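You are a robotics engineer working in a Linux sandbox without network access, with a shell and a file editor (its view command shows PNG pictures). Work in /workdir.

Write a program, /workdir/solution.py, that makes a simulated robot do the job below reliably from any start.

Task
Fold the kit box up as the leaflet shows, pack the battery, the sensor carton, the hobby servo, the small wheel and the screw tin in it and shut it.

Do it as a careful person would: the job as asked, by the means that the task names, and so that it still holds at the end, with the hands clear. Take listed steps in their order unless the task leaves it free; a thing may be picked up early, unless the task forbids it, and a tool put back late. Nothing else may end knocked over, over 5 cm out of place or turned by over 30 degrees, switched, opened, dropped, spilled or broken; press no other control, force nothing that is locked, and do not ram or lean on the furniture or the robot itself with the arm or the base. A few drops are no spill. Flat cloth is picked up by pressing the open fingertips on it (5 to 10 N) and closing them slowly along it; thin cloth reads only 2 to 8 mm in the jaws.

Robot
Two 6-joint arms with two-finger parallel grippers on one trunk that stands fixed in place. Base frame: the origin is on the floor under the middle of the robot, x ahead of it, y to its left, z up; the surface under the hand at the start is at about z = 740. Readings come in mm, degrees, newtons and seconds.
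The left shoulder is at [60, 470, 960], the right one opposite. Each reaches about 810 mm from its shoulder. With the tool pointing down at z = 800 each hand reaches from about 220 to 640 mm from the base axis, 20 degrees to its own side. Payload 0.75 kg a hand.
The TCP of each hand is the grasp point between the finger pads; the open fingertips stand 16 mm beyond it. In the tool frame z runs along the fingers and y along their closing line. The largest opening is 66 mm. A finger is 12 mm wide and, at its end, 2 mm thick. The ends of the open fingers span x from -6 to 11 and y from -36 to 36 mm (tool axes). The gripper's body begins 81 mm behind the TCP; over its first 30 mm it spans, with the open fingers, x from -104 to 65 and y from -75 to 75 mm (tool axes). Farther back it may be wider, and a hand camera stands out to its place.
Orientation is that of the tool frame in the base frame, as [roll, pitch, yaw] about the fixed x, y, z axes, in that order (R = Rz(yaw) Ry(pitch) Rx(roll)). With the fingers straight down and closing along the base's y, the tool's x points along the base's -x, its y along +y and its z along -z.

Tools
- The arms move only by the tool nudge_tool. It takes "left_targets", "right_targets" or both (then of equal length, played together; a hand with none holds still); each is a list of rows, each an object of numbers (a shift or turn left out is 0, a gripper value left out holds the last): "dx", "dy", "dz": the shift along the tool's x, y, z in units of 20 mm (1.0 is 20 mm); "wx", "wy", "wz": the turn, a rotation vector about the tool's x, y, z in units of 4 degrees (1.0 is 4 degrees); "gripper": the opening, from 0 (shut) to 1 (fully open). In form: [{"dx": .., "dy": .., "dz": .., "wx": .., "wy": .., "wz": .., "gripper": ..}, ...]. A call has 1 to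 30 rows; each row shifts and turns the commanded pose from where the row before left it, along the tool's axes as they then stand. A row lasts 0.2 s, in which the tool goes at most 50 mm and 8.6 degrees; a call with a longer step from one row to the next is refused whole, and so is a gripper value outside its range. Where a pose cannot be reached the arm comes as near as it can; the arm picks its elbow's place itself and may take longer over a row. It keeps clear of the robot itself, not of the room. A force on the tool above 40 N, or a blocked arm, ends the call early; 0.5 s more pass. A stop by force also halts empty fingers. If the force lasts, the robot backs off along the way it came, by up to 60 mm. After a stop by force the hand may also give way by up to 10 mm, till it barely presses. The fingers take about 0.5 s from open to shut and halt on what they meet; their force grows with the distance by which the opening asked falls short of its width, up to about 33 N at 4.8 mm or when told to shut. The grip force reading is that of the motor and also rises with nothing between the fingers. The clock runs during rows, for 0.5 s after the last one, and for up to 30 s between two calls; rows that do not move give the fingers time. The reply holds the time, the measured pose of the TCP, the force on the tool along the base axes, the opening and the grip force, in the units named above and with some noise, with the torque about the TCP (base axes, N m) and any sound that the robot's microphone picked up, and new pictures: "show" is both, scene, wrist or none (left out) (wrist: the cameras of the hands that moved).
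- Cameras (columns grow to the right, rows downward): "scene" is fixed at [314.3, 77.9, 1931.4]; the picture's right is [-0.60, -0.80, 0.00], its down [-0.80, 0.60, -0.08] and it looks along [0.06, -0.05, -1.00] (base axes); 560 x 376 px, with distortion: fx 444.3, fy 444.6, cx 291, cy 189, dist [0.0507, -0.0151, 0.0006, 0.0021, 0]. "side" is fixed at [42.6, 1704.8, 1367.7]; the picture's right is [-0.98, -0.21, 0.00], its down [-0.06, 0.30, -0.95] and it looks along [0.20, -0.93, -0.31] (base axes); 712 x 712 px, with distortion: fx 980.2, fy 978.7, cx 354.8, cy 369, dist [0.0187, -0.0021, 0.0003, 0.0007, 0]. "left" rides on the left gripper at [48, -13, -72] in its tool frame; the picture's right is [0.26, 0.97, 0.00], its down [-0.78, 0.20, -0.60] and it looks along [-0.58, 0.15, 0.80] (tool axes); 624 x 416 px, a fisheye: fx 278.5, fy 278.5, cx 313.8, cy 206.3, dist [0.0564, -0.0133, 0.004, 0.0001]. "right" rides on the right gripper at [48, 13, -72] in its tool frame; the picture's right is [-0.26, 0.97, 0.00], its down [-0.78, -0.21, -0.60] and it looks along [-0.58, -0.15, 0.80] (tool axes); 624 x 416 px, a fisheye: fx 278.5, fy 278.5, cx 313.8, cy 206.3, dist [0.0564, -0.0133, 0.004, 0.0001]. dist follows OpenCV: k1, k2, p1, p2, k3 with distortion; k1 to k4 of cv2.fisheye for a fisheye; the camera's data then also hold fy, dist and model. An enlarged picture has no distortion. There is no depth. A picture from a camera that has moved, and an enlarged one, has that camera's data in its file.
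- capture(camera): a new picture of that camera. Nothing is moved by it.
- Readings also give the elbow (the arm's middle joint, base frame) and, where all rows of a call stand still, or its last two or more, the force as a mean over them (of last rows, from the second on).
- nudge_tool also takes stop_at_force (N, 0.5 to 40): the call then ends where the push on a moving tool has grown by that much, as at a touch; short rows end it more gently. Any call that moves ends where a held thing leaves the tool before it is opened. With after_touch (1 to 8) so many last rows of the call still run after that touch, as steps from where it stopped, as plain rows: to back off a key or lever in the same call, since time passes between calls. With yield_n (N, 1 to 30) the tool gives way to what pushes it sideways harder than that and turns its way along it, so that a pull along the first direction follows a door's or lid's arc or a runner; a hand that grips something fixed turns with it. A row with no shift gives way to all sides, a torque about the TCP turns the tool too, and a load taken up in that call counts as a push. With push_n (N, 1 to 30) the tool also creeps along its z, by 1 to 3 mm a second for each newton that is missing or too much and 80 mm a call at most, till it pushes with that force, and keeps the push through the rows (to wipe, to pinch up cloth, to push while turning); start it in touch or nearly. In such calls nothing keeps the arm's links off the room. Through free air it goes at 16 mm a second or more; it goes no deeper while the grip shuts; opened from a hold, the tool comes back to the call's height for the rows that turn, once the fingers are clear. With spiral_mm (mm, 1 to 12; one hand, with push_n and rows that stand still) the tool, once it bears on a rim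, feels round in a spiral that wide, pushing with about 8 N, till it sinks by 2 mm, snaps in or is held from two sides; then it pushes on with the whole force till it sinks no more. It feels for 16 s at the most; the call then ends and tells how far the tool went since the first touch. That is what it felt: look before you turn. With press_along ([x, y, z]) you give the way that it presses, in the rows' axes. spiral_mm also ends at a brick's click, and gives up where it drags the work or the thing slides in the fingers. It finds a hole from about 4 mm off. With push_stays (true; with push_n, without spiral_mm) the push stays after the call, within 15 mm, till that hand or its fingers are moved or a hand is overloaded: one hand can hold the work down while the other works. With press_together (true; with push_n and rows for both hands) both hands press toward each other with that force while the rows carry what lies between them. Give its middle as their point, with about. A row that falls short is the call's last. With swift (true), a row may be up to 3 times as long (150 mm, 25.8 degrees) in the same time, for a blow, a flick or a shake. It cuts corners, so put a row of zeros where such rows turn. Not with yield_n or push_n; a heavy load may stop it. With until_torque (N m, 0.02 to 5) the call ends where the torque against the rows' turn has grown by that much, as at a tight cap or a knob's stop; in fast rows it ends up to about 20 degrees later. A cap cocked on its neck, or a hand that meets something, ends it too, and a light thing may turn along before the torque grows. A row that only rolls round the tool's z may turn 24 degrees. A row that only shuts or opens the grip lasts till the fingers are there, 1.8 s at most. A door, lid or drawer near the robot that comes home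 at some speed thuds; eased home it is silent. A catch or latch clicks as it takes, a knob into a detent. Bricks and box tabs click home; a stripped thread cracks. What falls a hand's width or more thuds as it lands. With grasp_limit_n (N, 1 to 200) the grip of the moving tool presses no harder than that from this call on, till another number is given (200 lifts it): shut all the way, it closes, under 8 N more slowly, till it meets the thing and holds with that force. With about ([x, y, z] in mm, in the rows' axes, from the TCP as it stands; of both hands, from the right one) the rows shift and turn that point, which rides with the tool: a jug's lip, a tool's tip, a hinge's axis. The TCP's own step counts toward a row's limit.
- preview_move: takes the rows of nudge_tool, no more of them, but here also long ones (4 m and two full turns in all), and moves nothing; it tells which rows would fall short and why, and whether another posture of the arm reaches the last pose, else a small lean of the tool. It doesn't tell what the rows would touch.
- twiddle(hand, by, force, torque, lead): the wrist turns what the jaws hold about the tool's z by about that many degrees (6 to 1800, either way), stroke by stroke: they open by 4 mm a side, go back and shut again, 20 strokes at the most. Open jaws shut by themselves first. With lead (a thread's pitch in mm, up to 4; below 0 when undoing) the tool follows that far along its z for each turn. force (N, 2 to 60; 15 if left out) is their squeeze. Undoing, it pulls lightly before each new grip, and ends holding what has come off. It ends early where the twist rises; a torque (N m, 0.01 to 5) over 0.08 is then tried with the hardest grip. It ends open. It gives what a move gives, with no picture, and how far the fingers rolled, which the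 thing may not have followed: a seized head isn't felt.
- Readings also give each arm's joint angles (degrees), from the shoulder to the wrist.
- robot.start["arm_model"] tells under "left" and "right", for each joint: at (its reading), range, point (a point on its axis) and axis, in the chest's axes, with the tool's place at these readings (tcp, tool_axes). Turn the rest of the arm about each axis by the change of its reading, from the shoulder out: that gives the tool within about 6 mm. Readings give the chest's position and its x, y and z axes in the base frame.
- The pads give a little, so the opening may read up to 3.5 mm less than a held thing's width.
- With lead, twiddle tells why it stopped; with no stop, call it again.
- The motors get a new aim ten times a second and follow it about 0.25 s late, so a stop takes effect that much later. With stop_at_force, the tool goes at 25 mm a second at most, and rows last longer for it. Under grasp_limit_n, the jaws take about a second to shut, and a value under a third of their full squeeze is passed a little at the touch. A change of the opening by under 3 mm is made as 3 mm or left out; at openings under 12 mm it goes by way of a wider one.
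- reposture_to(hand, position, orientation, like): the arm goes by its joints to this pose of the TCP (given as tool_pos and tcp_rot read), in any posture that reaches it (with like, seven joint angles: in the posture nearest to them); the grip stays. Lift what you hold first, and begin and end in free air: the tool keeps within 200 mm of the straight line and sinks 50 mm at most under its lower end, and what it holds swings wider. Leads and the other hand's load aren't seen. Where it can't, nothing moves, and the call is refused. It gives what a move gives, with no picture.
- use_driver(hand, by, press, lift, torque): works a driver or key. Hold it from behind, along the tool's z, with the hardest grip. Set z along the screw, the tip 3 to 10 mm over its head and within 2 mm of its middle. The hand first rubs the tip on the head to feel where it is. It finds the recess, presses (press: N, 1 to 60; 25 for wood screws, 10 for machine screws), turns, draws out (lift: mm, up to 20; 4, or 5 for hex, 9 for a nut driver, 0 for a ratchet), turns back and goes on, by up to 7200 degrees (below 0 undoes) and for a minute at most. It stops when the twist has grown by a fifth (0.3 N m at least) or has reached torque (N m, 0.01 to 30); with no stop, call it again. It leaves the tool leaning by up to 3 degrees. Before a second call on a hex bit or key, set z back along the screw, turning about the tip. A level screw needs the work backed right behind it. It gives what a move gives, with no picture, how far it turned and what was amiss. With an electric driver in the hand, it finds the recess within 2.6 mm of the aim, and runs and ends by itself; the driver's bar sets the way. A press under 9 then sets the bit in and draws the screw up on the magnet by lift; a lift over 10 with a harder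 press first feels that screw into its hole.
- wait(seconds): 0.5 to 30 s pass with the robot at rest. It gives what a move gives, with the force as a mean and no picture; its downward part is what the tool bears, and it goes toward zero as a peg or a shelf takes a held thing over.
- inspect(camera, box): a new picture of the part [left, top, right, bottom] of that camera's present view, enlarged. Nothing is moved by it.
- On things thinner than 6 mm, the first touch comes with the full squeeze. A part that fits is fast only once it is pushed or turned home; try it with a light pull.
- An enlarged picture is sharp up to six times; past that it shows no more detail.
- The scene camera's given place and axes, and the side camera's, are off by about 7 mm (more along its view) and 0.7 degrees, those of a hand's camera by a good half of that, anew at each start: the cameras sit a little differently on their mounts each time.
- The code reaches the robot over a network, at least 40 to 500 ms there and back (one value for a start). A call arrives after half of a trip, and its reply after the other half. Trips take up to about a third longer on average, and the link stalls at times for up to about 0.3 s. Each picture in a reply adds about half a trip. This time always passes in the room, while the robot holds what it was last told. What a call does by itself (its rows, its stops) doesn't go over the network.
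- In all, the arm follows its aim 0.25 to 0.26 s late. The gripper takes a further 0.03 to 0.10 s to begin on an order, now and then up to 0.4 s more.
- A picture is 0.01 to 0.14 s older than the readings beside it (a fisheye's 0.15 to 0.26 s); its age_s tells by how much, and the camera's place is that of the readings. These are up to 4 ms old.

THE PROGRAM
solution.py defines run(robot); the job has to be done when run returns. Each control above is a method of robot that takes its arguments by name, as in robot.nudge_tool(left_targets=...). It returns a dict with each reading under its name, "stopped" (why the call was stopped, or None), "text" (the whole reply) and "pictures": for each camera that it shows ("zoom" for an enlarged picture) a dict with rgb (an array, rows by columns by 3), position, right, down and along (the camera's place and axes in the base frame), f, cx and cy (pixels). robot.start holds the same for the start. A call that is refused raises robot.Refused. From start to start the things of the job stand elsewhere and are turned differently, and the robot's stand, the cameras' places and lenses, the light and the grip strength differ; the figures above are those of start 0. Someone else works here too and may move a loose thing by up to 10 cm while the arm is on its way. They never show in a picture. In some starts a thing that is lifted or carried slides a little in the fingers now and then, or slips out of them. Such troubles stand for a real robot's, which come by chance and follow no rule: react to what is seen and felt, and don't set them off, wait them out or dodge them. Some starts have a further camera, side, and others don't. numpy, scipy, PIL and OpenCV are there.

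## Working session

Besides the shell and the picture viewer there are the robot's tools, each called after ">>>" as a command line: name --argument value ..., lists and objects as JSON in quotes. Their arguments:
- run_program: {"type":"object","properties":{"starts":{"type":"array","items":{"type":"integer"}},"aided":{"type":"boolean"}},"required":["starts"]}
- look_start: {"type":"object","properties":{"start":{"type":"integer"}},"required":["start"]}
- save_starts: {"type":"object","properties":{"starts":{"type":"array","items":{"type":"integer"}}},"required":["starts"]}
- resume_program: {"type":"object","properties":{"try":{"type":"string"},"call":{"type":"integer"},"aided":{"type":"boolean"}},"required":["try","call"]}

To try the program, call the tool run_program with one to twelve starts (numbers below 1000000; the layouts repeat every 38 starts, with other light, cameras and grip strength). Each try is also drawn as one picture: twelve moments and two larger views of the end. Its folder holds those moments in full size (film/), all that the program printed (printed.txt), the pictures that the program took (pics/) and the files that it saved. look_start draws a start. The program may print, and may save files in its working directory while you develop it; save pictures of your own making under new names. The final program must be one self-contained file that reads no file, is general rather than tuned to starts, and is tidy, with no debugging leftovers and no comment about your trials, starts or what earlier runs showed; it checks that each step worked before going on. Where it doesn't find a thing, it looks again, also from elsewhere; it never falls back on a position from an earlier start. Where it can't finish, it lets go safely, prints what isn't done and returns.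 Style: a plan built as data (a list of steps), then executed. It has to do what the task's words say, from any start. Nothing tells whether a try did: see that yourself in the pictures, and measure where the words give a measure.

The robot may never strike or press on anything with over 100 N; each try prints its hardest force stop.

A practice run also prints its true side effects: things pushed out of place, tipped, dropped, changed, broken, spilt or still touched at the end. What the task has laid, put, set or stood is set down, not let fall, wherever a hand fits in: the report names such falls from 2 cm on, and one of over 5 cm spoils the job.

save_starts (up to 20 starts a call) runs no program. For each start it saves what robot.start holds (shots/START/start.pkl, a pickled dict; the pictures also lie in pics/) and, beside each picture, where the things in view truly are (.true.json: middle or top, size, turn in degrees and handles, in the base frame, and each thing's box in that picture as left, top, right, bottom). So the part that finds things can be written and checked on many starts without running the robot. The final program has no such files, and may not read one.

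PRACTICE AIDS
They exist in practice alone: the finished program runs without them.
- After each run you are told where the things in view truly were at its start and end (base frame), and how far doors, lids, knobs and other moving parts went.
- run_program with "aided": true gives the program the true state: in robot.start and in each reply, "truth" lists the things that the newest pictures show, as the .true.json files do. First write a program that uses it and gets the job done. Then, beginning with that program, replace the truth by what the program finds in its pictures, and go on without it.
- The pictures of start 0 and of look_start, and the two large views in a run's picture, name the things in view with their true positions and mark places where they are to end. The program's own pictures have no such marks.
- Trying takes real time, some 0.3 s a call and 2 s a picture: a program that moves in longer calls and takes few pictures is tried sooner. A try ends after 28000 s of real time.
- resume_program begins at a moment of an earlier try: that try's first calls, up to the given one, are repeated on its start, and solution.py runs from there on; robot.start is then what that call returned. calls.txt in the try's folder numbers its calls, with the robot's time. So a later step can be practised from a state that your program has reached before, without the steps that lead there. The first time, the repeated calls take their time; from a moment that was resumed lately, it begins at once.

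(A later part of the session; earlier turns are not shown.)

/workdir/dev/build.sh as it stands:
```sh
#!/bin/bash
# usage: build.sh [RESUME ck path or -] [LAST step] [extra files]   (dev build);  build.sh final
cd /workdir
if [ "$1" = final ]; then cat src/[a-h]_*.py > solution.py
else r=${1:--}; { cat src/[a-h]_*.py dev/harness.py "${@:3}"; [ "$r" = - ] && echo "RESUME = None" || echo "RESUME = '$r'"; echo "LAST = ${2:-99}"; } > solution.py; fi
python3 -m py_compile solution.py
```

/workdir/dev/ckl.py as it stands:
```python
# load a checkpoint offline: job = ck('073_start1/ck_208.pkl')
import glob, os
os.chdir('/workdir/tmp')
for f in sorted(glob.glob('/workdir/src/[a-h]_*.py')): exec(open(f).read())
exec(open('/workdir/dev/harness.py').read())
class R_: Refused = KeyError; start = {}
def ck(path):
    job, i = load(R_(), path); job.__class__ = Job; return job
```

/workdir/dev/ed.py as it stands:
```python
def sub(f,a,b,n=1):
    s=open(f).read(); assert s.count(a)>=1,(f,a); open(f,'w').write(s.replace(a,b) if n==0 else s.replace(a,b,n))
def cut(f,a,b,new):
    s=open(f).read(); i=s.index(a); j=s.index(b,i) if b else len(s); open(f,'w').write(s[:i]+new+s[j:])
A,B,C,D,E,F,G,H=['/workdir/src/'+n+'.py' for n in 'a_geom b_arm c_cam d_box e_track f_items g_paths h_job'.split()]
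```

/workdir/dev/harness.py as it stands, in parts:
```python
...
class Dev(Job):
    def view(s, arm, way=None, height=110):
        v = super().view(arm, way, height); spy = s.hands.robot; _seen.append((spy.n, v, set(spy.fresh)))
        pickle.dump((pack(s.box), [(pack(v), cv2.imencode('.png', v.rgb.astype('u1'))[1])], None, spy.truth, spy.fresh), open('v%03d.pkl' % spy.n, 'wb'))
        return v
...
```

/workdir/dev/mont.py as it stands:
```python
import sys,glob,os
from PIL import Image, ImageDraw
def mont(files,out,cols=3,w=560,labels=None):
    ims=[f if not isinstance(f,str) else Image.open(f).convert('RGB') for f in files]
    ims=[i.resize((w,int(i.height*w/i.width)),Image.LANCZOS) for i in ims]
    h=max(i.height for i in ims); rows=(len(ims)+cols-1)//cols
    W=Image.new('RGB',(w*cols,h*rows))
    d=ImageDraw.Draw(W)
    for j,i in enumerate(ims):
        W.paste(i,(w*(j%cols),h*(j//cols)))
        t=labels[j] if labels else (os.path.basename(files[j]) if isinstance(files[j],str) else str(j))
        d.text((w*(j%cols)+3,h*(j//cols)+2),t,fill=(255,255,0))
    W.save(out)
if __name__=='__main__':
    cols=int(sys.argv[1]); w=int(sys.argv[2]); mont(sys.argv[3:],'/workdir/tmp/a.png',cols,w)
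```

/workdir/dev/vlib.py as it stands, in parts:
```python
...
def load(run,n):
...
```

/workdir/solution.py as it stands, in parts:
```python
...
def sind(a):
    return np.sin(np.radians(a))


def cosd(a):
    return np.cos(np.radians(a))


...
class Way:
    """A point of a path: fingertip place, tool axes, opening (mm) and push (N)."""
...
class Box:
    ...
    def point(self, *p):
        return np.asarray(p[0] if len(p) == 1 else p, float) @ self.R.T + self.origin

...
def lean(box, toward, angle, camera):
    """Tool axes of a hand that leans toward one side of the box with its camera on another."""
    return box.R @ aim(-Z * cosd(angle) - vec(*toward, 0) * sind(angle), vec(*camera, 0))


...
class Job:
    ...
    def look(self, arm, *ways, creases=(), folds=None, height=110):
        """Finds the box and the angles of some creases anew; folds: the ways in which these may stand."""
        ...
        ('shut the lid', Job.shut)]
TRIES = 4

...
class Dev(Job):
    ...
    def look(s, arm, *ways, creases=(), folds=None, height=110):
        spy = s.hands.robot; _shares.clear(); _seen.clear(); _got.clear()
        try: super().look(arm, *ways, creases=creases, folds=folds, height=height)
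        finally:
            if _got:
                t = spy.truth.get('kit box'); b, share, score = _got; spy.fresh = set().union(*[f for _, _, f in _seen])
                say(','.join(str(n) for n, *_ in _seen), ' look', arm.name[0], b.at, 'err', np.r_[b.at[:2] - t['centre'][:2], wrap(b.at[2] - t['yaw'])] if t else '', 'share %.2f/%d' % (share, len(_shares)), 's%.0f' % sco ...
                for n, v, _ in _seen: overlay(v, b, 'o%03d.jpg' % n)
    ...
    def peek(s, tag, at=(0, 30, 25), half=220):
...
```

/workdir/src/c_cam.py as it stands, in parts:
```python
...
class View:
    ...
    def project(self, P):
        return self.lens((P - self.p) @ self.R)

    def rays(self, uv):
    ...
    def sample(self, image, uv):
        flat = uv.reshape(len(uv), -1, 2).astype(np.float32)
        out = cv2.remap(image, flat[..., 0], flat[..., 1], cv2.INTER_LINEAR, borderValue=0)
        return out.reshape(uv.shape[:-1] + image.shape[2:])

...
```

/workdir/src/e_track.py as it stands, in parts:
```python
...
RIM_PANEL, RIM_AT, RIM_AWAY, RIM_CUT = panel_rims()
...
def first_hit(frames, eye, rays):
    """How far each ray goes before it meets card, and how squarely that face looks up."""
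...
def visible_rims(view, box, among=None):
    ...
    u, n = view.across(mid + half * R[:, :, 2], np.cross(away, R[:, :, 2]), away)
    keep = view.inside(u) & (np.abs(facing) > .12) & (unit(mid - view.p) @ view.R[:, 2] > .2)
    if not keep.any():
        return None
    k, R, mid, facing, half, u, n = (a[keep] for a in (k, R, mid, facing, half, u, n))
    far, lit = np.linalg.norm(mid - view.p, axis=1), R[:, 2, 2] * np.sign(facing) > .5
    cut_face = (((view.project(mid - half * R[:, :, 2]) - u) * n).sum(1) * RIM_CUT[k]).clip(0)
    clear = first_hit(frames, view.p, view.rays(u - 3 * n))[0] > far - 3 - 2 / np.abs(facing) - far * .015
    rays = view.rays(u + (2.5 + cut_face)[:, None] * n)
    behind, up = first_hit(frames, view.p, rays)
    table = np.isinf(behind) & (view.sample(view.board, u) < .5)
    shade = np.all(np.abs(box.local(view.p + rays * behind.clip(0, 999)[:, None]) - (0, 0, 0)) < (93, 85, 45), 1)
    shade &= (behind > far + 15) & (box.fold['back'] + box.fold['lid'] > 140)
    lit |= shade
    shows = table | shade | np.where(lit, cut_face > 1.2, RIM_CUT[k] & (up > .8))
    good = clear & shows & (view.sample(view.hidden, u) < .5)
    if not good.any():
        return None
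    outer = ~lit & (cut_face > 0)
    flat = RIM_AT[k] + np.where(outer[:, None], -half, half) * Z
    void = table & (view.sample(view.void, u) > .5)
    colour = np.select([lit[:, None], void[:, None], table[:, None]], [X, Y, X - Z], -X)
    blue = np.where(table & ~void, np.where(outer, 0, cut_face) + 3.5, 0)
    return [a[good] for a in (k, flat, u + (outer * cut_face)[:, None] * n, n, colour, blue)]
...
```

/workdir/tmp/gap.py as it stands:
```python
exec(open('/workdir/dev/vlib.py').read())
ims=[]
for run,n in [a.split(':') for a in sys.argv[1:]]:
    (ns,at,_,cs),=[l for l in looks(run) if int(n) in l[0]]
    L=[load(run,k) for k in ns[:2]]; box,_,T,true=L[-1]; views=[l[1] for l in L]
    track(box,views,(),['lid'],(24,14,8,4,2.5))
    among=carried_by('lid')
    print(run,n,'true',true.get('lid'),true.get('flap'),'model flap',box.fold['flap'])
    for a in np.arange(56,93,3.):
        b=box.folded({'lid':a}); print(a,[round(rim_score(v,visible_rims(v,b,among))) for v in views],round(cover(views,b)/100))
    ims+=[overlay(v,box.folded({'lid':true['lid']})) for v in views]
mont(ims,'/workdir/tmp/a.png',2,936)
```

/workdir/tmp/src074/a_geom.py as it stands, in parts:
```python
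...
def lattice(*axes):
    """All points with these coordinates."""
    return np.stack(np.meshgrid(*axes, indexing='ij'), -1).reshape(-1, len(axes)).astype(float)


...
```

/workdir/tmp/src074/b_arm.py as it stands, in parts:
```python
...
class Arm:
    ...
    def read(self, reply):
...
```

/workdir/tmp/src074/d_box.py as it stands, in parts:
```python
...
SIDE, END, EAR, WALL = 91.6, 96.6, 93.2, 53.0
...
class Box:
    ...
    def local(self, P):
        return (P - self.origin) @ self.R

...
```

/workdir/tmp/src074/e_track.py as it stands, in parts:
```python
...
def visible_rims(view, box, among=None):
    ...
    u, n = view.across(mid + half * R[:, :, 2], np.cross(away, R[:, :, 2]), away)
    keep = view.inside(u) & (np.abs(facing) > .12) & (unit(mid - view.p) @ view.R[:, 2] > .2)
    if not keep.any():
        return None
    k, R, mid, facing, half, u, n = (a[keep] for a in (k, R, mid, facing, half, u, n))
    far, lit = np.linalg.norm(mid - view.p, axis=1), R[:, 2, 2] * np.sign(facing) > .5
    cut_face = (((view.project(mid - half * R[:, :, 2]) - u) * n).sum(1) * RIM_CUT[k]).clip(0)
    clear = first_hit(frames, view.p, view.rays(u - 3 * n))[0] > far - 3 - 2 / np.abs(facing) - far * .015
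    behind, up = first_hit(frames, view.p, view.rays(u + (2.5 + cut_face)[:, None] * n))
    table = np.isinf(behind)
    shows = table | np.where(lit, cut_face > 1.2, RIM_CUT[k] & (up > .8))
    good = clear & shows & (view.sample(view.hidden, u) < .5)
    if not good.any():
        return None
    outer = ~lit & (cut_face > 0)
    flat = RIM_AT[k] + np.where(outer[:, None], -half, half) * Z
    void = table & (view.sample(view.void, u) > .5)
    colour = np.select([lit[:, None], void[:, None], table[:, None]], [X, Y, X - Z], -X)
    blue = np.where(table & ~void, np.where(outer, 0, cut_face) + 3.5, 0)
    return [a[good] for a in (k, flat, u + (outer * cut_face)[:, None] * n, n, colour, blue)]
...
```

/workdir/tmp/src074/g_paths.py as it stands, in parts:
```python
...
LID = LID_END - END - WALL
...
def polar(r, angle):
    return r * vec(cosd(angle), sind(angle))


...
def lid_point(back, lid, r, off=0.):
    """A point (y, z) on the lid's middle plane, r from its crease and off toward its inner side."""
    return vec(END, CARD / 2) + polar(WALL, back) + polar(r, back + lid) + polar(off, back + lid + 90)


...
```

View /workdir/tmp/a.png

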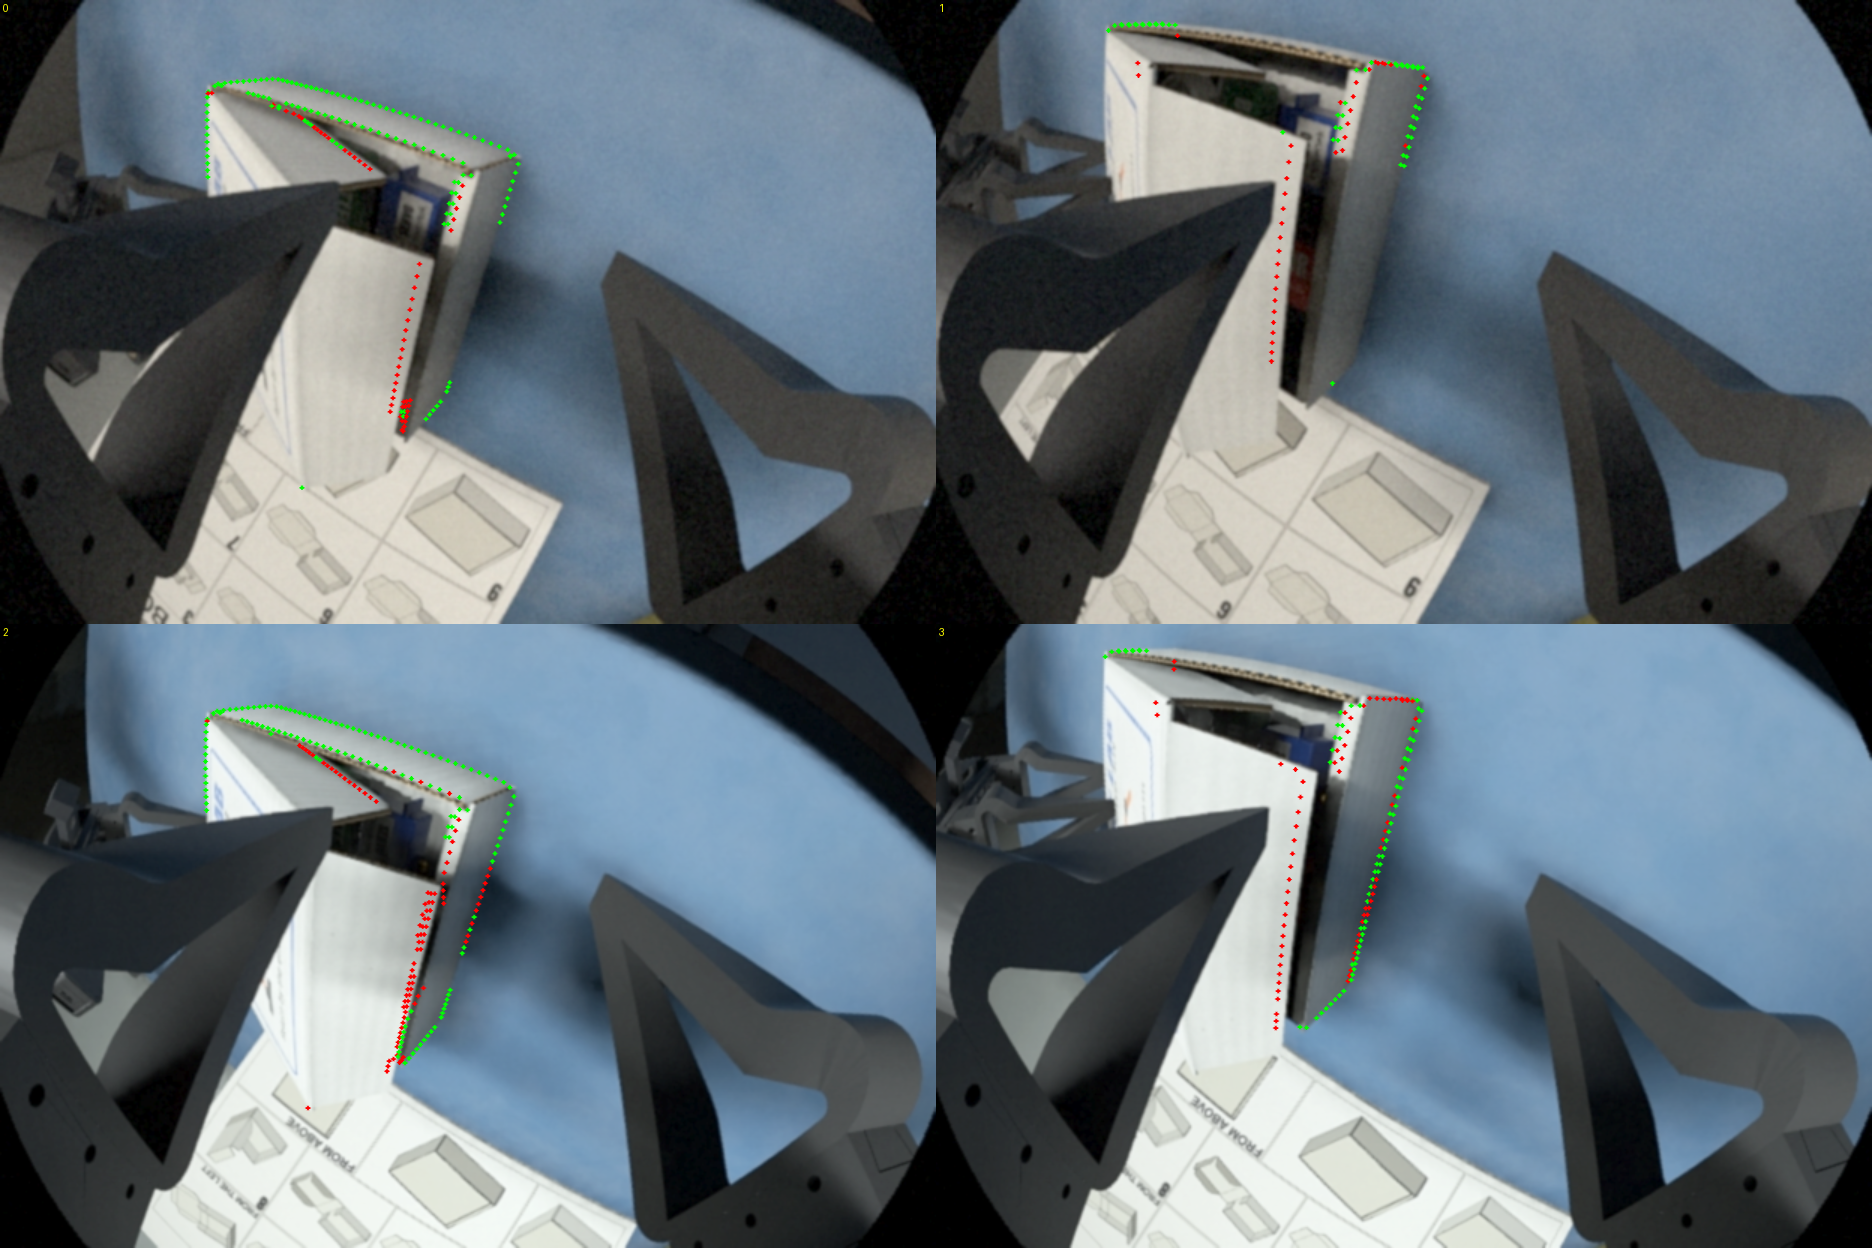

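```bash
cd /workdir; export OMP_NUM_THREADS=1; python3 tmp/gap.py 074_start1:336 074_start25:281; python3 dev/ckl.py 2>/dev/null; cat dev/sens.py | head -40
```

```text
074_start1 336 true None 86.4 model flap 88
56.0 [6, -18] 345
59.0 [-22, -2] 345
62.0 [-10, -16] 345
65.0 [10, -18] 344
68.0 [2, -16] 344
71.0 [32, -12] 343
74.0 [38, -6] 342
77.0 [6, 13] 347
80.0 [16, 0] 350
83.0 [8, -1] 350
86.0 [9, 55] 349
89.0 [15, 56] 349
92.0 [23, 52] 349
exec(open('/workdir/dev/vlib.py').read()); exec(open('/workdir/src/g_paths.py').read())
import copy, itertools
base={'l':load('073_start3',68)[1],'r':load('073_start3',204)[1]}
for v in base.values():
    v.hidden[:]=0; v.hide_fingers(); v.void[:]=0
    yy,xx=np.mgrid[:416,:624]; v.hidden[np.hypot(xx-313,yy-206)>315]=1
def synth(arm,way):
    v=copy.copy(base[arm]); cp,cR=v.in_tool(np.zeros(6)); v.p,v.R=way.p+way.R@cp,way.R@cR; return v
def info(box,view,creases):
    rims=visible_rims(view,box)
    n_=3+len(creases)
    if not rims: return np.zeros((n_,n_)),0
    k,flat,u,n=rims[:4]; at0=box.at.copy(); f0=dict(box.fold); p0,R0=view.p,view.R
    far=view.on_level(u,TABLE); ok=(np.abs(far[:,1])<600)&(far[:,0]<640)|(rims[4][:,2]==0)
    def e(x):
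        b=box.moved(at0+x[:3]); b.fold.update({c:f0[c]+a for c,a in zip(creases,x[3:n_])}); view.p,view.R=p0+x[n_:n_+3],rot(x[n_+3:])@R0
        R,t=(a[RIM_PANEL[k]] for a in placed(b)); return ((view.project(np.einsum('nij,nj->ni',R,flat)+t)-u)*n).sum(1)[ok]
    r=e(np.zeros(n_+6)); J=np.column_stack([e(d)-r for d in .01*np.eye(n_+6)])/.01/3; e(np.zeros(n_+6))
    H=J.T@J+np.diag(np.r_[np.zeros(n_),[1/1.**2]*3,[1/.3**2]*3])
    return H[:n_,:n_]-H[:n_,n_:]@np.linalg.solve(H[n_:,n_:],H[n_:,:n_]), (carried_by(creases[0])[RIM_PANEL[k]]&ok).sum()
def study(title,arm,states,creases,ways,top=6,given=()):
    boxes=[Box(398,50,180).folded(s) for s in states]
    I={name:[info(b,synth(arm,w(b)),creases) for b in boxes] for name,w in ways.items()}
    prior=np.diag(np.r_[1/100,1/100,1/4,[1/900]*len(creases)]); out=[]
    for combo in [(a,) for a in ways]+list(itertools.combinations(ways,2)):
        s=np.array([np.sqrt(np.diag(np.linalg.inv(prior+sum(I[a][i][0] for a in combo)))) for i in range(len(boxes))])
        out.append((np.sqrt((s[:,3:]**2).mean()),combo,s[:,3:].T,s[:,:2].max(),[[int(I[a][i][1]) for i in range(len(boxes))] for a in combo]))
    out.sort(key=lambda o:o[0]); print('==',title)
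    for o in [o for o in out if len(o[1])==1][:3]+[o for o in out if len(o[1])==2][:top]+[o for o in out if set(o[1]) in map(set,given)]: print('  %.1f'%o[0],o[1],*o[2],'xy %.1f'%o[3],*o[4])
def vant(y,z=130,tilt=20,x=0,camera=None): return lambda b: Way(b.point(x,y,z),lean(b,(0,np.sign(y)),tilt,camera or (0,np.sign(y))))
def cutw(crease,pitch,u,z=105,back=20,tilt=0):
    def f(b):
        c=Cut(b,*crease,pitch); w=c.way(u,z,tilt,0); w.p=w.p+c.camera*back; return w
    return f
S={('side',1):92,('side',-1):92,('front ear',1):88,('front ear',-1):88,('back ear',1):-40,('back ear',-1):-40}
F={**S,'front':90,'top':85,'inner':95,('back ear',1):88,('back ear',-1):88}
W={**F,('wing',1):98,('wing',-1):98}
if __name__=='__main__':
  for s in (-1,1):
    cr=((s*SIDE,-50),(s,0),(0,-1)); ways={'u%d'%u:cutw(cr,14,u) for u in (-110,-80,-55,-20,8,35,60)}; ways.update({'v-150':vant(-150),'v-190':vant(-190,110)})Traceback (most recent call last):
  File "/workdir/tmp/gap.py", line 11, in <module>
    ims+=[overlay(v,box.folded({'lid':true['lid']})) for v in views]
                                      ~~~~^^^^^^^
KeyError: 'lid'
```

View /workdir/tmp/a.png

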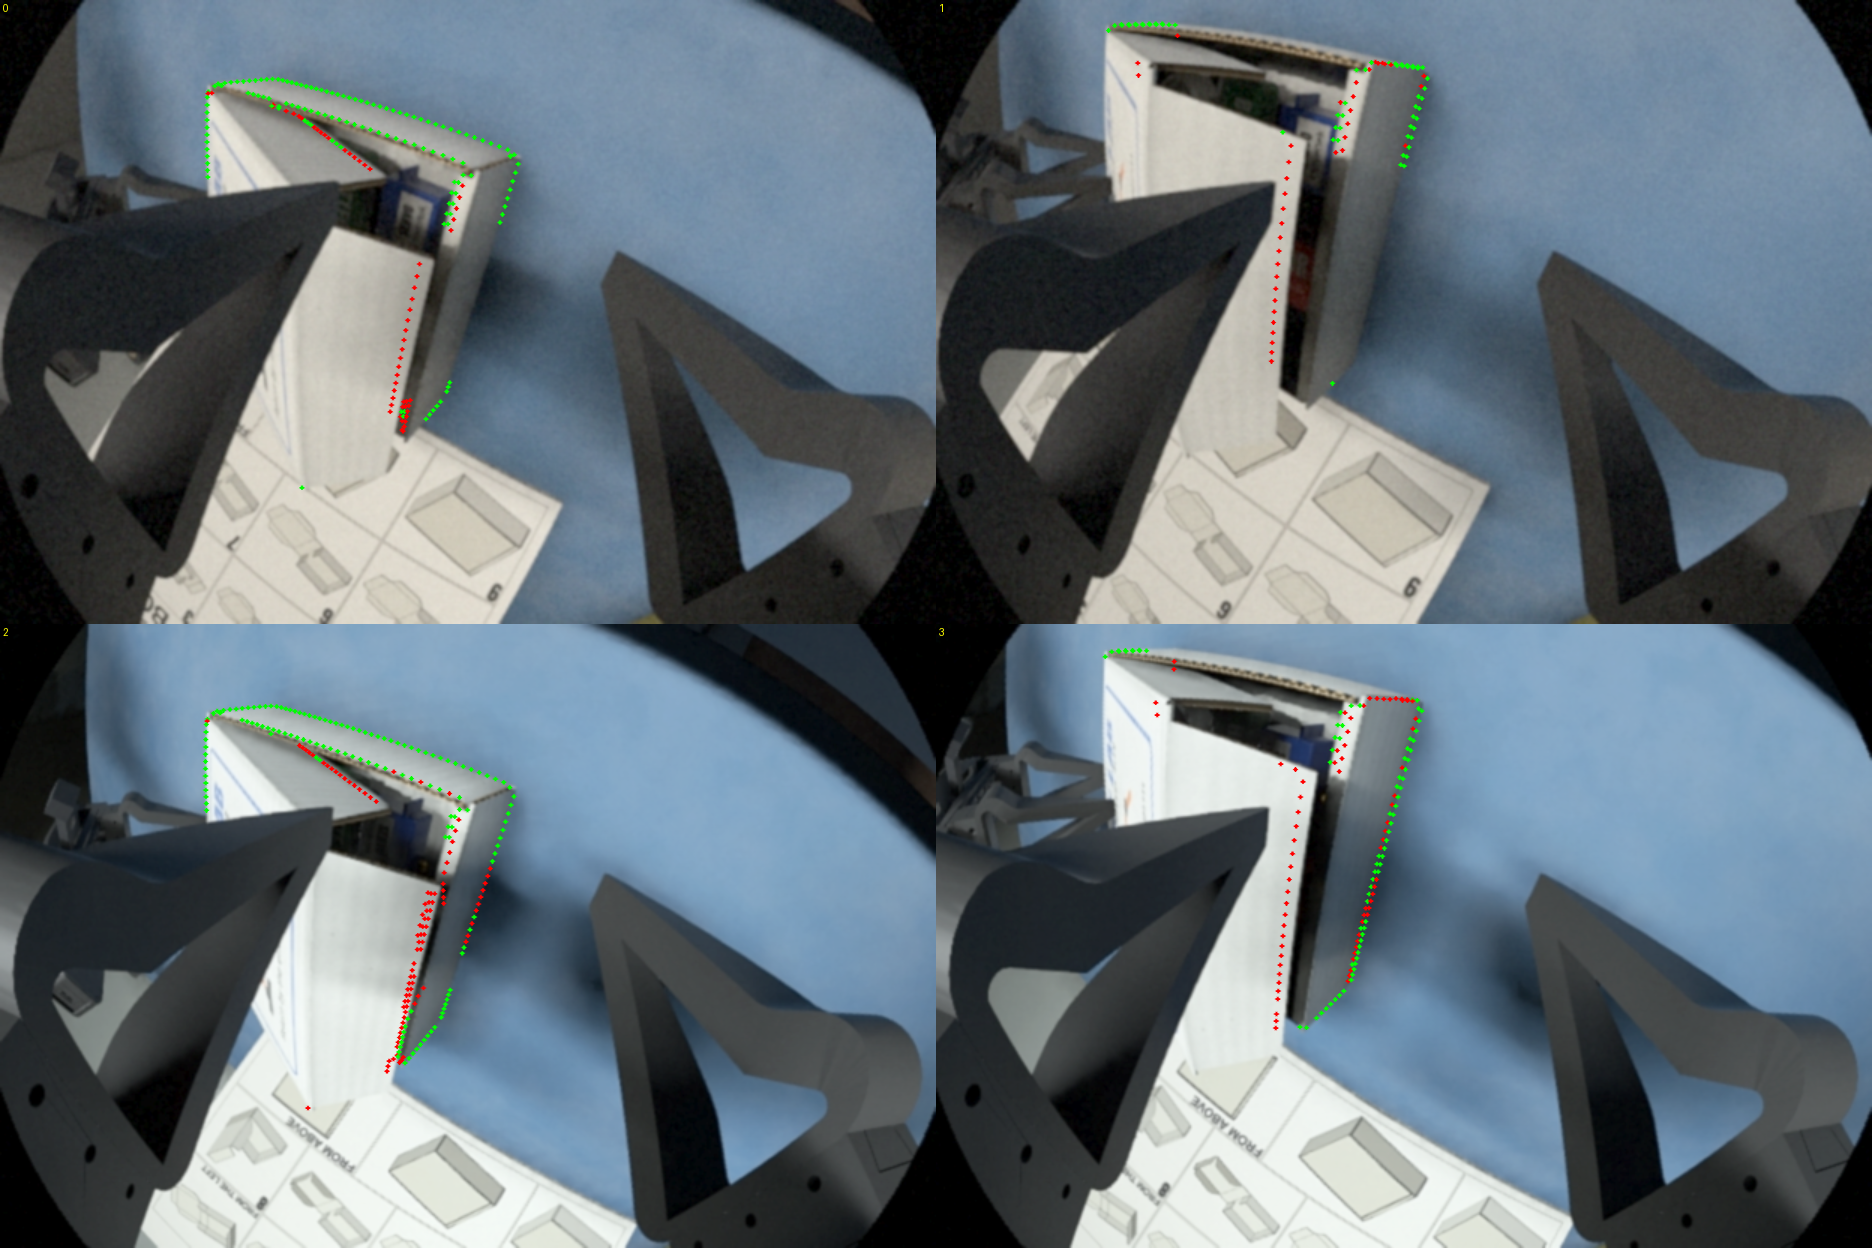

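```bash
cd /workdir; cat > tmp/x1.py <<'E'

def _gap(s, *ways):
    s.box.fold['back'], s.box.loose = 90, []
    box = s.box
    def v(x, y, z, tilt, turn):
        d = (s.near * sind(turn), -cosd(turn))
        return Way(box.point(s.near * x, y, z), lean(box, d, tilt, d))
    W = [v(0, -175, 80, 25, 0), v(0, -190, 50, 30, 0), v(0, -230, 50, 35, 0), v(70, -190, 50, 30, 25), v(110, -160, 60, 25, 45), v(-50, -190, 50, 30, -15)]
    s.look(s.front, *W, creases=('lid',), folds=[{'lid': a} for a in np.arange(56, 93, 1.5)], height=80)
    T = s.hands.robot.truth
    s.peek('gap')
    return T['kit box lid']['now']
Dev.gauge_gap = _gap
E
dev/build.sh 074_start1/ck_264.pkl,074_start25/ck_240.pkl 99 tmp/x1.py; sed -i 's/^TRIES = 4/TRIES = 1/' solution.py
```

```text
(no output)
```

>>> resume_program --try "074_start1" --call 264 --aided true

```text
start 1: the program ran to its end; ended at 1031 s after 38 calls; force stops 0; side effects: none; picture: runs/075_start1/film.png
truly, at the start (base frame, mm): kit box middle [373.0, 34.0, 741.0], turned 168.0 degrees; battery middle [309.0, 475.0, 749.0], turned -81.0 degrees; kit box inside top [372.0, 32.0, 743.0], turned 168.0 degrees; sensor carton middle [578.0, 318.0, 750.0], turned 172.0 degrees; hobby servo middle [338.0, 389.0, 750.0], turned -110.0 degrees; small wheel middle [364.0, -425.0, 750.0], turned -38.0 degrees; screw tin middle [546.0, -292.0, 750.0], turned 117.0 degrees; kit box right front ear middle [283.0, 178.0, 741.0], turned to -0.0 degrees (shut 90.0, open 0.0); kit box right back ear middle [232.0, -62.0, 741.0], turned to 0.0 degrees (shut 90.0, open 0.0); kit box back wall middle [347.0, -87.0, 741.0], turned to -0.0 degrees (shut 90.0, open 0.0); kit box front wall middle [398.0,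 154.0, 741.0], turned to -0.0 degrees (shut 90.0, open 0.0); kit box wall top middle [404.0, 184.0, 741.0], turned to -0.0 degrees (shut 90.0, open 0.0); kit box inner wall middle [411.0, 212.0, 741.0], turned to -0.0 degrees (shut 90.0, open 0.0); kit box right side middle [257.0, 58.0, 741.0], turned to 0.0 degrees (shut 90.0, open 0.0); kit box right lid wing middle [216.0, -183.0, 741.0], turned to 0.0 degrees (shut 90.0, open 0.0); kit box lid middle [323.0, -202.0, 741.0], turned to 0.0 degrees (shut 90.0, open 0.0)
truly, at the end (base frame, mm): kit box middle [398.0, 26.0, 741.0], turned -180.0 degrees; battery middle [365.0, 22.0, 752.0], turned 0.0 degrees; kit box inside top [398.0, 25.0, 743.0], turned -180.0 degrees; sensor carton middle [430.0, 68.0, 753.0], turned 91.0 degrees; hobby servo middle [358.0, 73.0, 753.0], turned -180.0 degrees; small wheel middle [428.0, -25.0, 753.0], turned 42.0 degrees; screw tin middle [360.0, -34.0, 753.0], turned -166.0 degrees; kit box wall top middle [398.0, 120.0, 794.0], turned to 93.1 degrees (shut 90.0, open 0.0); kit box left front ear middle [459.0, 120.0, 767.0], turned to 89.6 degrees (shut 90.0, open 0.0); kit box front wall middle [398.0, 123.0, 768.0], turned to 89.5 degrees (shut 90.0, open 0.0); kit box inner wall middle [398.0, 116.0, 768.0], turned to 86.1 degrees (shut 90.0, open 0.0); kit box lid flap middle [398.0, 112.0, 766.0], turned to 85.5 degrees (shut 90.0, open 0.0); kit box back wall middle [399.0, -71.0, 768.0], turned to 87.8 degrees (shut 90.0, open 0.0); kit box right front ear middle [336.0, 120.0, 768.0], turned to 89.6 degrees (shut 90.0, open 0.0); kit box left back ear middle [460.0, -67.0, 767.0], turned to 89.5 degrees (shut 90.0, open 0.0); kit box right back ear middle [337.0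, -67.0, 768.0], turned to 89.5 degrees (shut 90.0, open 0.0)
truly, parts that move: kit box right front ear turns from 90 (shut) to 0 (open) degrees: -0 at the start, -72.4 to 152.8 on the way, 89.6 at the end; kit box right back ear turns from 90 (shut) to 0 (open) degrees: 0 at the start, -72.4 to 158.2 on the way, 89.5 at the end; kit box back wall turns from 90 (shut) to 0 (open) degrees: -0 at the start, -0.2 to 90.5 on the way, 87.8 at the end; kit box front wall turns from 90 (shut) to 0 (open) degrees: -0 at the start, -0.2 to 90.5 on the way, 89.5 at the end; kit box wall top turns from 90 (shut) to 0 (open) degrees: -0 at the start, -0.1 to 96.1 on the way, 93.1 at the end; kit box inner wall turns from 90 (shut) to 0 (open) degrees: -0 at the start, -0 to 100 on the way, 86.1 at the end; kit box right side turns from 90 (shut) to 0 (open) degrees: 0 at the start, 0 to 159.1 on the way, 89.7 at the end; kit box right lid wing turns from 90 (shut) to 0 (open) degrees: 0 at the start, 0 to 164.2 on the way, 95.8 at the end
```

```bash
cd /workdir; cut -c1-230 runs/075_start1/out.txt; python3 dev/mont.py 3 630 $(ls runs/075_start1/o2[89]*.jpg | head -12)
```

```text
264 == 20 shut the lid t=873
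265,266  look r [397.2  24.6 178.3] err [-5.8 -2.4 -0.7] share 0.82/2 s240 back=2(?) lid=-2(-0) | front=90 top=83 inner=96 flap=65 Rs=90 Rfe=90 Rbe=92 Rw=97 Ls=91 Lfe=90 Lw=102
268    miss [ 1.1 -2.5  2.4] l [  1 -88  60] F[ 0  0 26] w0 | r [  4 383 189] F[ 0  0 -1] w66
269    miss [ 4.3 -0.7 -1.1] l [  1 -88  60] F[ 0  0 28] w0 | r [  4 332  22] F[-1 -2  1] w3
273,274  look r [397.8  25.4 178. ] err [-5.2 -1.6 -1. ] share 0.72/2 s214 back=5(?) lid=8(?) | front=90 top=93 inner=86 flap=65 Rs=90 Rfe=90 Rbe=92 Ls=91 Lfe=90 Lbe=89
277    miss [ 2.4  2.1 -1.8] l [  2 -89  60] F[-5  2 23] w0 | r [ 2 81 67] F[2 4 4] w66
279    miss [ 3.   2.1 -2.3] l [   1 -137   86] F[-2  1 -1] w0 | r [ 3 74 59] F[2 4 2] w63
281,282,283,284,285,286  look l [404.   27.7 179.3] err [-0.  -1.3 -0.7] share 0.61/18 s94 lid=68(68) | front=90 top=93 inner=86 back=90 lid=68 flap=65 Rs=90 Rfe=90 Rbe=92 Rw=97 Ls=91 Lfe=90 Lbe=90 Lw=101
287   peek gap front=90 top=93 inner=86 back=90 lid=69 Rbe=92 Rw=97 Lfe=90 Lbe=90
289    miss [6.2 7.9 4.3] l [  6 -78  63] F[-1 -7  3] w0 | r [10 77 57] F[0 5 3] w63
291    miss [ 2.1 -3.1 -2.3] l [  2 -61  53] F[-1  0  2] w0 | r [16 73 41] F[0 3 2] w63
294,295,296,297,298,299  look l [397.   23.8 179.2] err [-1.  -2.2 -0.8] share 0.78/18 s78 lid=91(94) | front=90 top=93 inner=86 back=88 lid=94 flap=86 Rs=90 Rfe=90 Rbe=90 Rw=96 Ls=91 Lfe=90 Lbe=90 Lw=101
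300   peek gap front=90 top=93 inner=86 back=88 flap=86 Rfe=90 Ls=91 Lfe=90 Lw=101
301   peek trouble front=90 top=93 inner=86 back=88 flap=86 Rfe=90 Ls=91 Lfe=90 Lw=101
302 DONE t=1031
```

View /workdir/tmp/a.png

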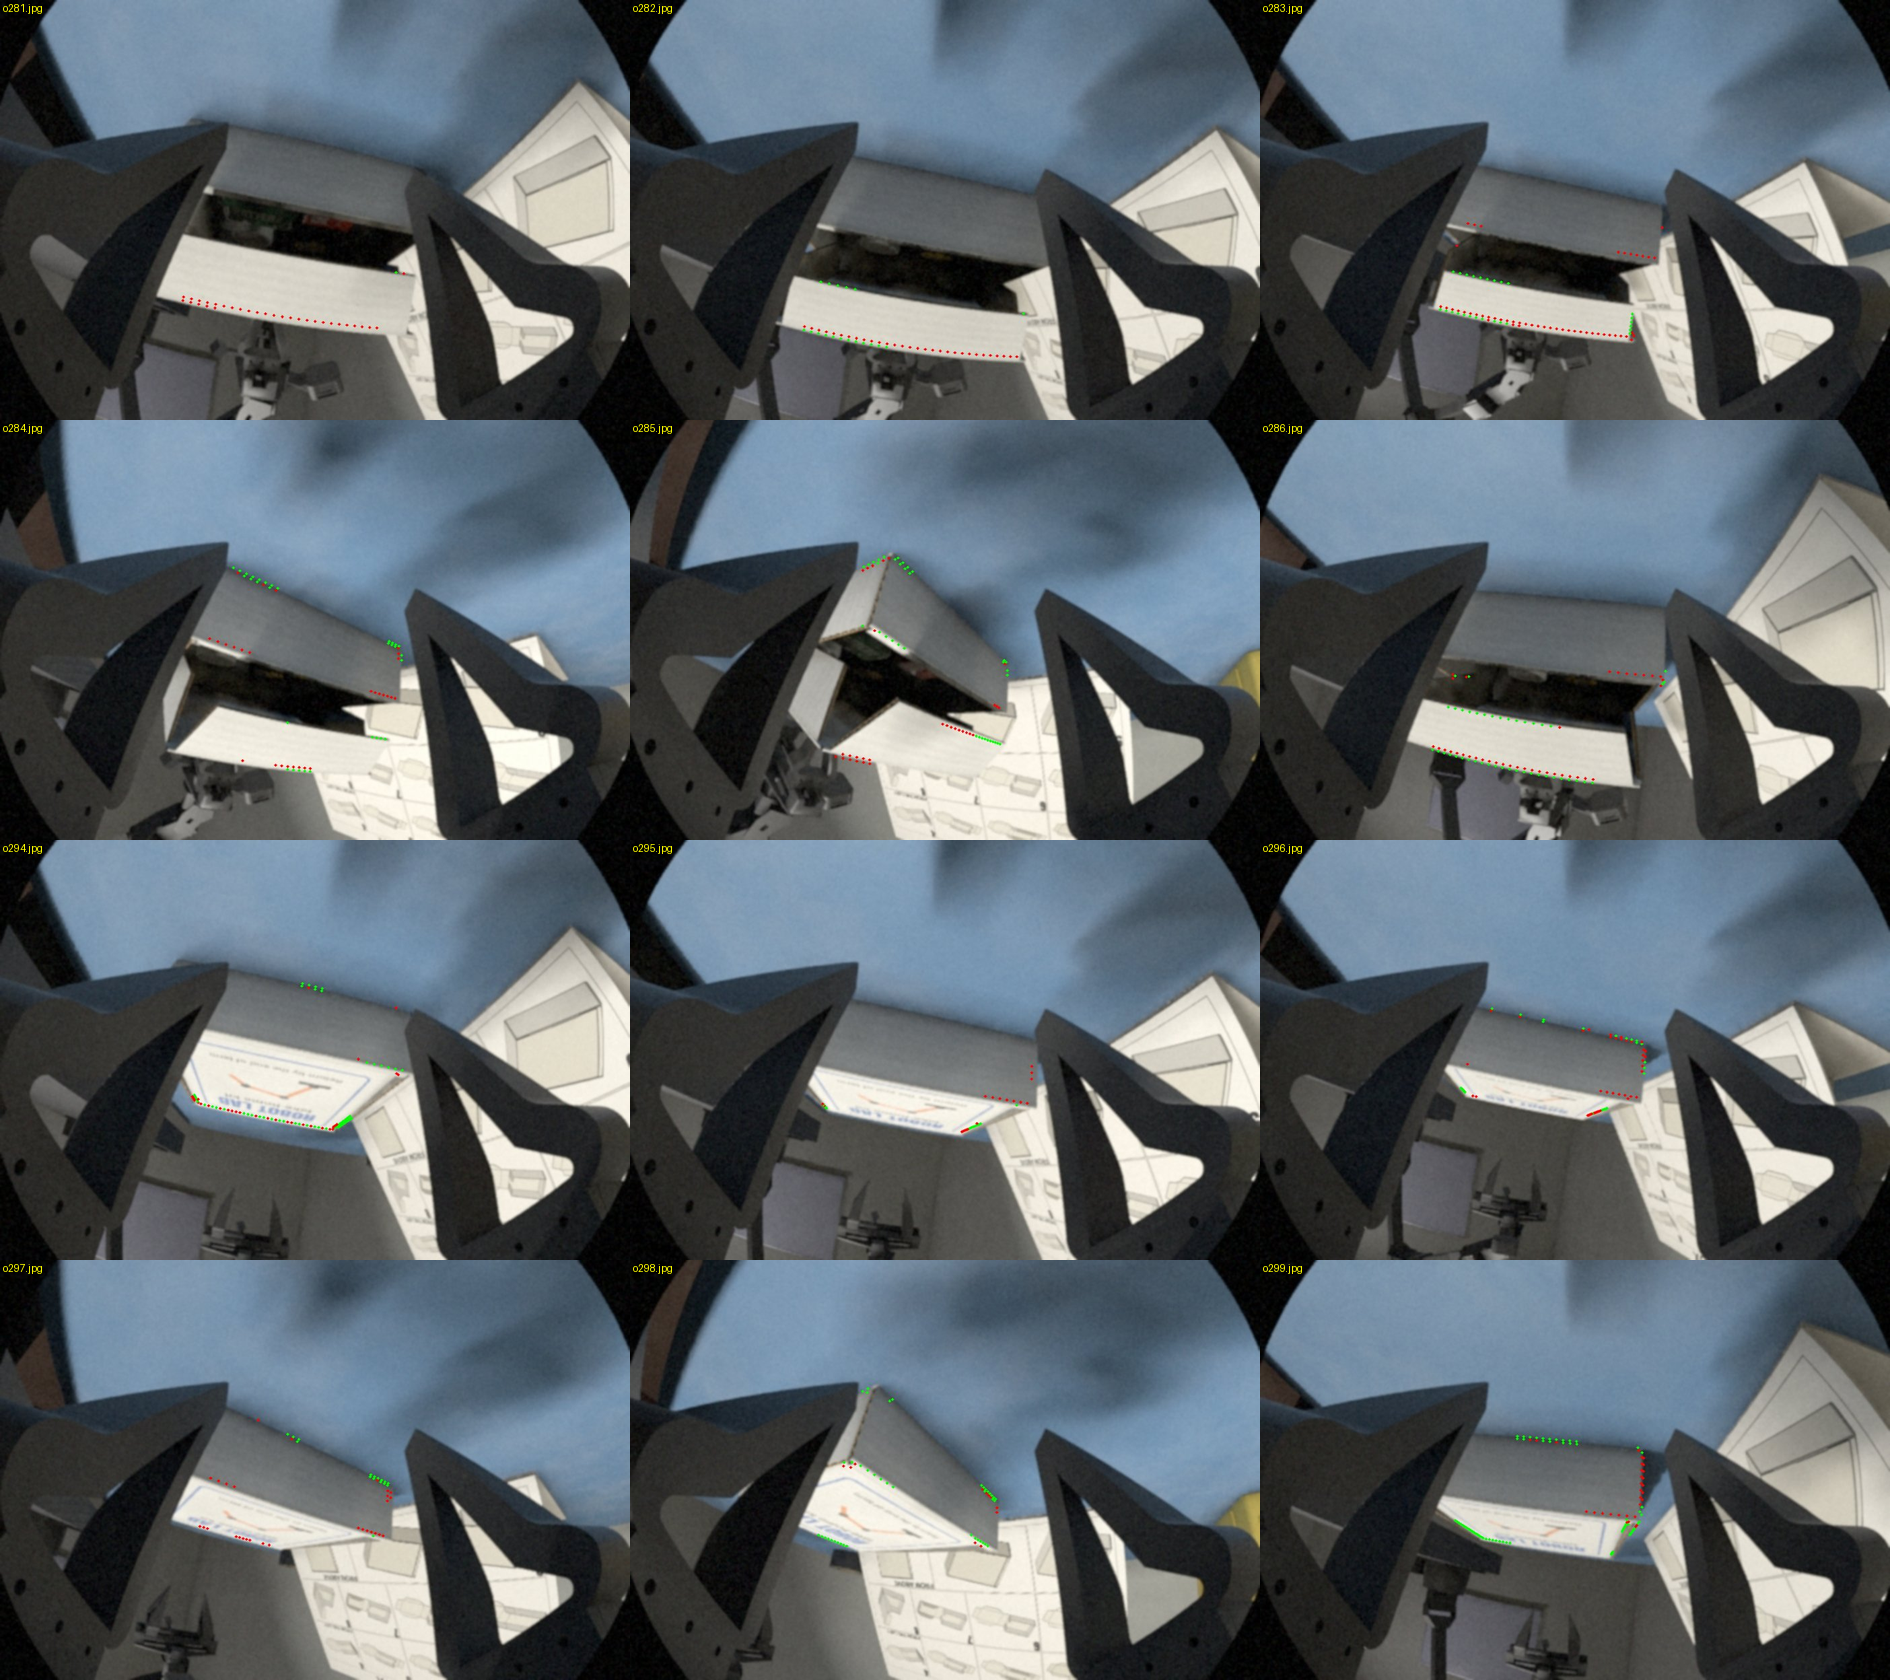

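```bash
cd /workdir; export OMP_NUM_THREADS=1; python3 - <<'E'
exec(open('/workdir/dev/ed.py').read())
sub(E,"""    rays = view.rays(u + (2.5 + cut_face)[:, None] * n)
    behind, up = first_hit(frames, view.p, rays)
    table = np.isinf(behind) & (view.sample(view.board, u) < .5)
    shade = np.all(np.abs(box.local(view.p + rays * behind.clip(0, 999)[:, None]) - (0, 0, 0)) < (93, 85, 45), 1)
    shade &= (behind > far + 15) & (box.fold['back'] + box.fold['lid'] > 140)
    lit |= shade
    shows = table | shade | np.where(lit, cut_face > 1.2, RIM_CUT[k] & (up > .8))
""","""    behind, up = first_hit(frames, view.p, view.rays(u + (2.5 + cut_face)[:, None] * n))
    table = np.isinf(behind) & (view.sample(view.board, u) < .5)
    shows = table | np.where(lit, cut_face > 1.2, RIM_CUT[k] & (up > .8))
""")
open(E,'a').write('''

def bright_from(view, box):
    """Seen from low in front: at what height over the front wall's foot the lit lid or flap begins."""
    heights = np.arange(25, 165, .5)
    points = box.point(lattice(np.linspace(-35, 35, 15), (-END,), heights))
    light = np.median(view.sample(view.red, view.project(points)).reshape(15, -1), 0)
    rise = np.convolve(light, np.r_[np.linspace(0, 1, 24), np.linspace(-1, 0, 24)], 'valid')
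    return heights[23 + rise.argmax()]
''')
E
cat > tmp/gap2.py <<'E'
exec(open('/workdir/dev/vlib.py').read()); exec(open('/workdir/src/g_paths.py').read())
for run,ns,at in (('075_start1',range(281,287),(404,27.7,179.3)),('075_start1',range(294,300),(397,23.8,179.2))):
    for n in ns:
        box,v,T,true=load(run,n); box.at=np.array(at); z=bright_from(v,box)
        eye=box.local(v.p)[1:]; lids=np.arange(45,86.)
        tips=np.array([lid_point(90,a,LID)+polar(43.4,90+a+box.fold['flap']) for a in lids])
        seen=eye[1]+(tips[:,1]-eye[1])*(-END-eye[0])/(tips[:,0]-eye[0])
        print(n,eye,z,np.interp(-z,-seen,lids),true.get('lid'))
E
python3 tmp/gap2.py; python3 dev/regress.py '073_*' '074_*' | cut -c1-150
```

```text
281 [-247.4  140.9] 89.0 68.08020384197837 67.8
282 [-268.   105.9] 91.0 67.97012352042714 68.0
283 [-310.5   98.8] 92.5 67.6414455679165 68.1
284 [-258.2  105.5] 90.5 68.09986567276505 68.2
285 [-207.2  122.7] 86.5 68.78658774002741 68.3
286 [-266.6  103.2] 89.5 68.404552221443 68.5
294 [-253.9  140.6] 55.5 77.05628746543815 94.2
295 [-273.9  104.2] 55.0 76.89976122320968 94.2
296 [-318.1   99.5] 56.5 76.34921067154552 None
297 [-261.3  106.1] 55.5 76.78336711784542 None
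298 [-208.4  120.4] 53.5 77.73307271866457 94.2
299 [-276.3  103.4] 55.5 76.73591551594878 None
648 looks 123 s; mean share 0.824 share<.65: 17 angle err median 0.9, >4: 20, >7: 4 of 343
073_start15 [64] 0.91/1 s20 Rs=94(94) Rfe=-47(-40) Rbe=-39(-40) [-2.7  1.   0.2] 0.2s
073_start16 [35] 0.86/1 s-1 Rs=19(16) [-0.7 -5.7 -0.2] 0.2s
073_start16 [54] 0.84/1 s22 Ls=94(93) Lfe=-48(-39) Lbe=-35(-39) [-2.7 -3.4 -0. ] 0.2s
073_start25 [61] 0.93/1 s8 Rs=95(92) Rfe=-40(-33) Rbe=-34(-33) [ 4.6  2.2 -0.5] 0.2s
073_start25 [108] 0.66/1 s71 front=51(52) inner=64(74) [6.5 1.6 0. ] 0.4s
073_start25 [115] 0.69/1 s71 front=50(52) inner=65(74) [ 6.7  1.2 -0. ] 0.4s
073_start25 [126] 0.67/1 s74 front=51(52) inner=60(74) [ 5.6  3.  -0.7] 0.4s
073_start27 [59] 0.84/1 s22 Rs=95(94) Rfe=-47(-39) Rbe=-35(-39) [ 0.3 -1.  -1.4] 0.2s
073_start27 [125] 0.79/1 s-0 Rw=94(99) [-0.7 -3.2  0.3] 0.2s
073_start27 [152] 0.73/1 s28 flap=22(16) [-3.3 -4.1 -0.6] 0.2s
073_start27 [244] 0.63/9 s-2 back=77(nan) lid=8(nan) [ 1.3 -3.7 -0.8] 2.9s
073_start27 [256] 0.17/9 s-8 back=90(nan) lid=60(64) [-44.6 -26.8 -38.7] 2.9s
073_start27 [261] 0.43/9 s-4 back=90(nan) lid=0(nan) [ 26.1 -20.1  -1.3] 2.9s
073_start3 [51] 0.89/1 s20 Rs=94(94) Rfe=-46(-38) Rbe=-35(-38) [-1.4 -1.5 -0.3] 0.2s
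074_start1 [74, 75] 0.94/1 s131 Rs=94(94) Rfe=-46(-40) Rbe=-39(-40) [-3.4 -0.3 -1.1] 0.4s
074_start1 [280, 281] 0.84/1 s46 lid=73(67) [-3.2 -3.2 -0.8] 0.3s
074_start1 [283, 284, 285] 0.68/1 s50 lid=89(62) [-1.9 -2.5 -0.9] 0.5s
074_start1 [291, 292, 293] 0.52/9 s84 back=51(46) lid=29(36) [-4.9 -0.8 -0.4] 8.3s
074_start1 [302, 303, 304] 0.74/1 s68 lid=86(63) [-3.2 -2.3 -0.9] 0.5s
074_start1 [323, 324, 325] 0.74/1 s63 lid=75(68) [-2.5 -3.4 -0.4] 0.5s
074_start1 [327, 328] 0.78/1 s44 lid=91(65) [-2.4 -4.4 -0.2] 0.3s
074_start25 [67, 68] 0.93/1 s118 Rs=94(94) Rfe=-47(-39) Rbe=-39(-39) [ 4.7 -0.3 -0.2] 0.3s
074_start27 [64, 65] 0.82/1 s120 Rs=94(94) Rfe=-47(-38) Rbe=-35(-38) [ 0.9  0.5 -0.5] 0.4s
074_start27 [258, 259] 0.72/9 s147 lid=88(94) [ 0.1 -3.  -0.9] 2.9s
074_start29 [64, 65] 0.93/1 s125 Rs=95(94) Rfe=-47(-39) Rbe=-39(-39) [ 5.1  2.1 -0. ] 0.4s
074_start29 [95, 96] 0.77/1 s49 front=39(45) inner=23(16) [5.9 3.3 0.3] 0.7s
074_start32 [289, 290, 291] 0.75/1 s61 lid=72(64) [-5.1 -2.3 -0.2] 0.5s
```

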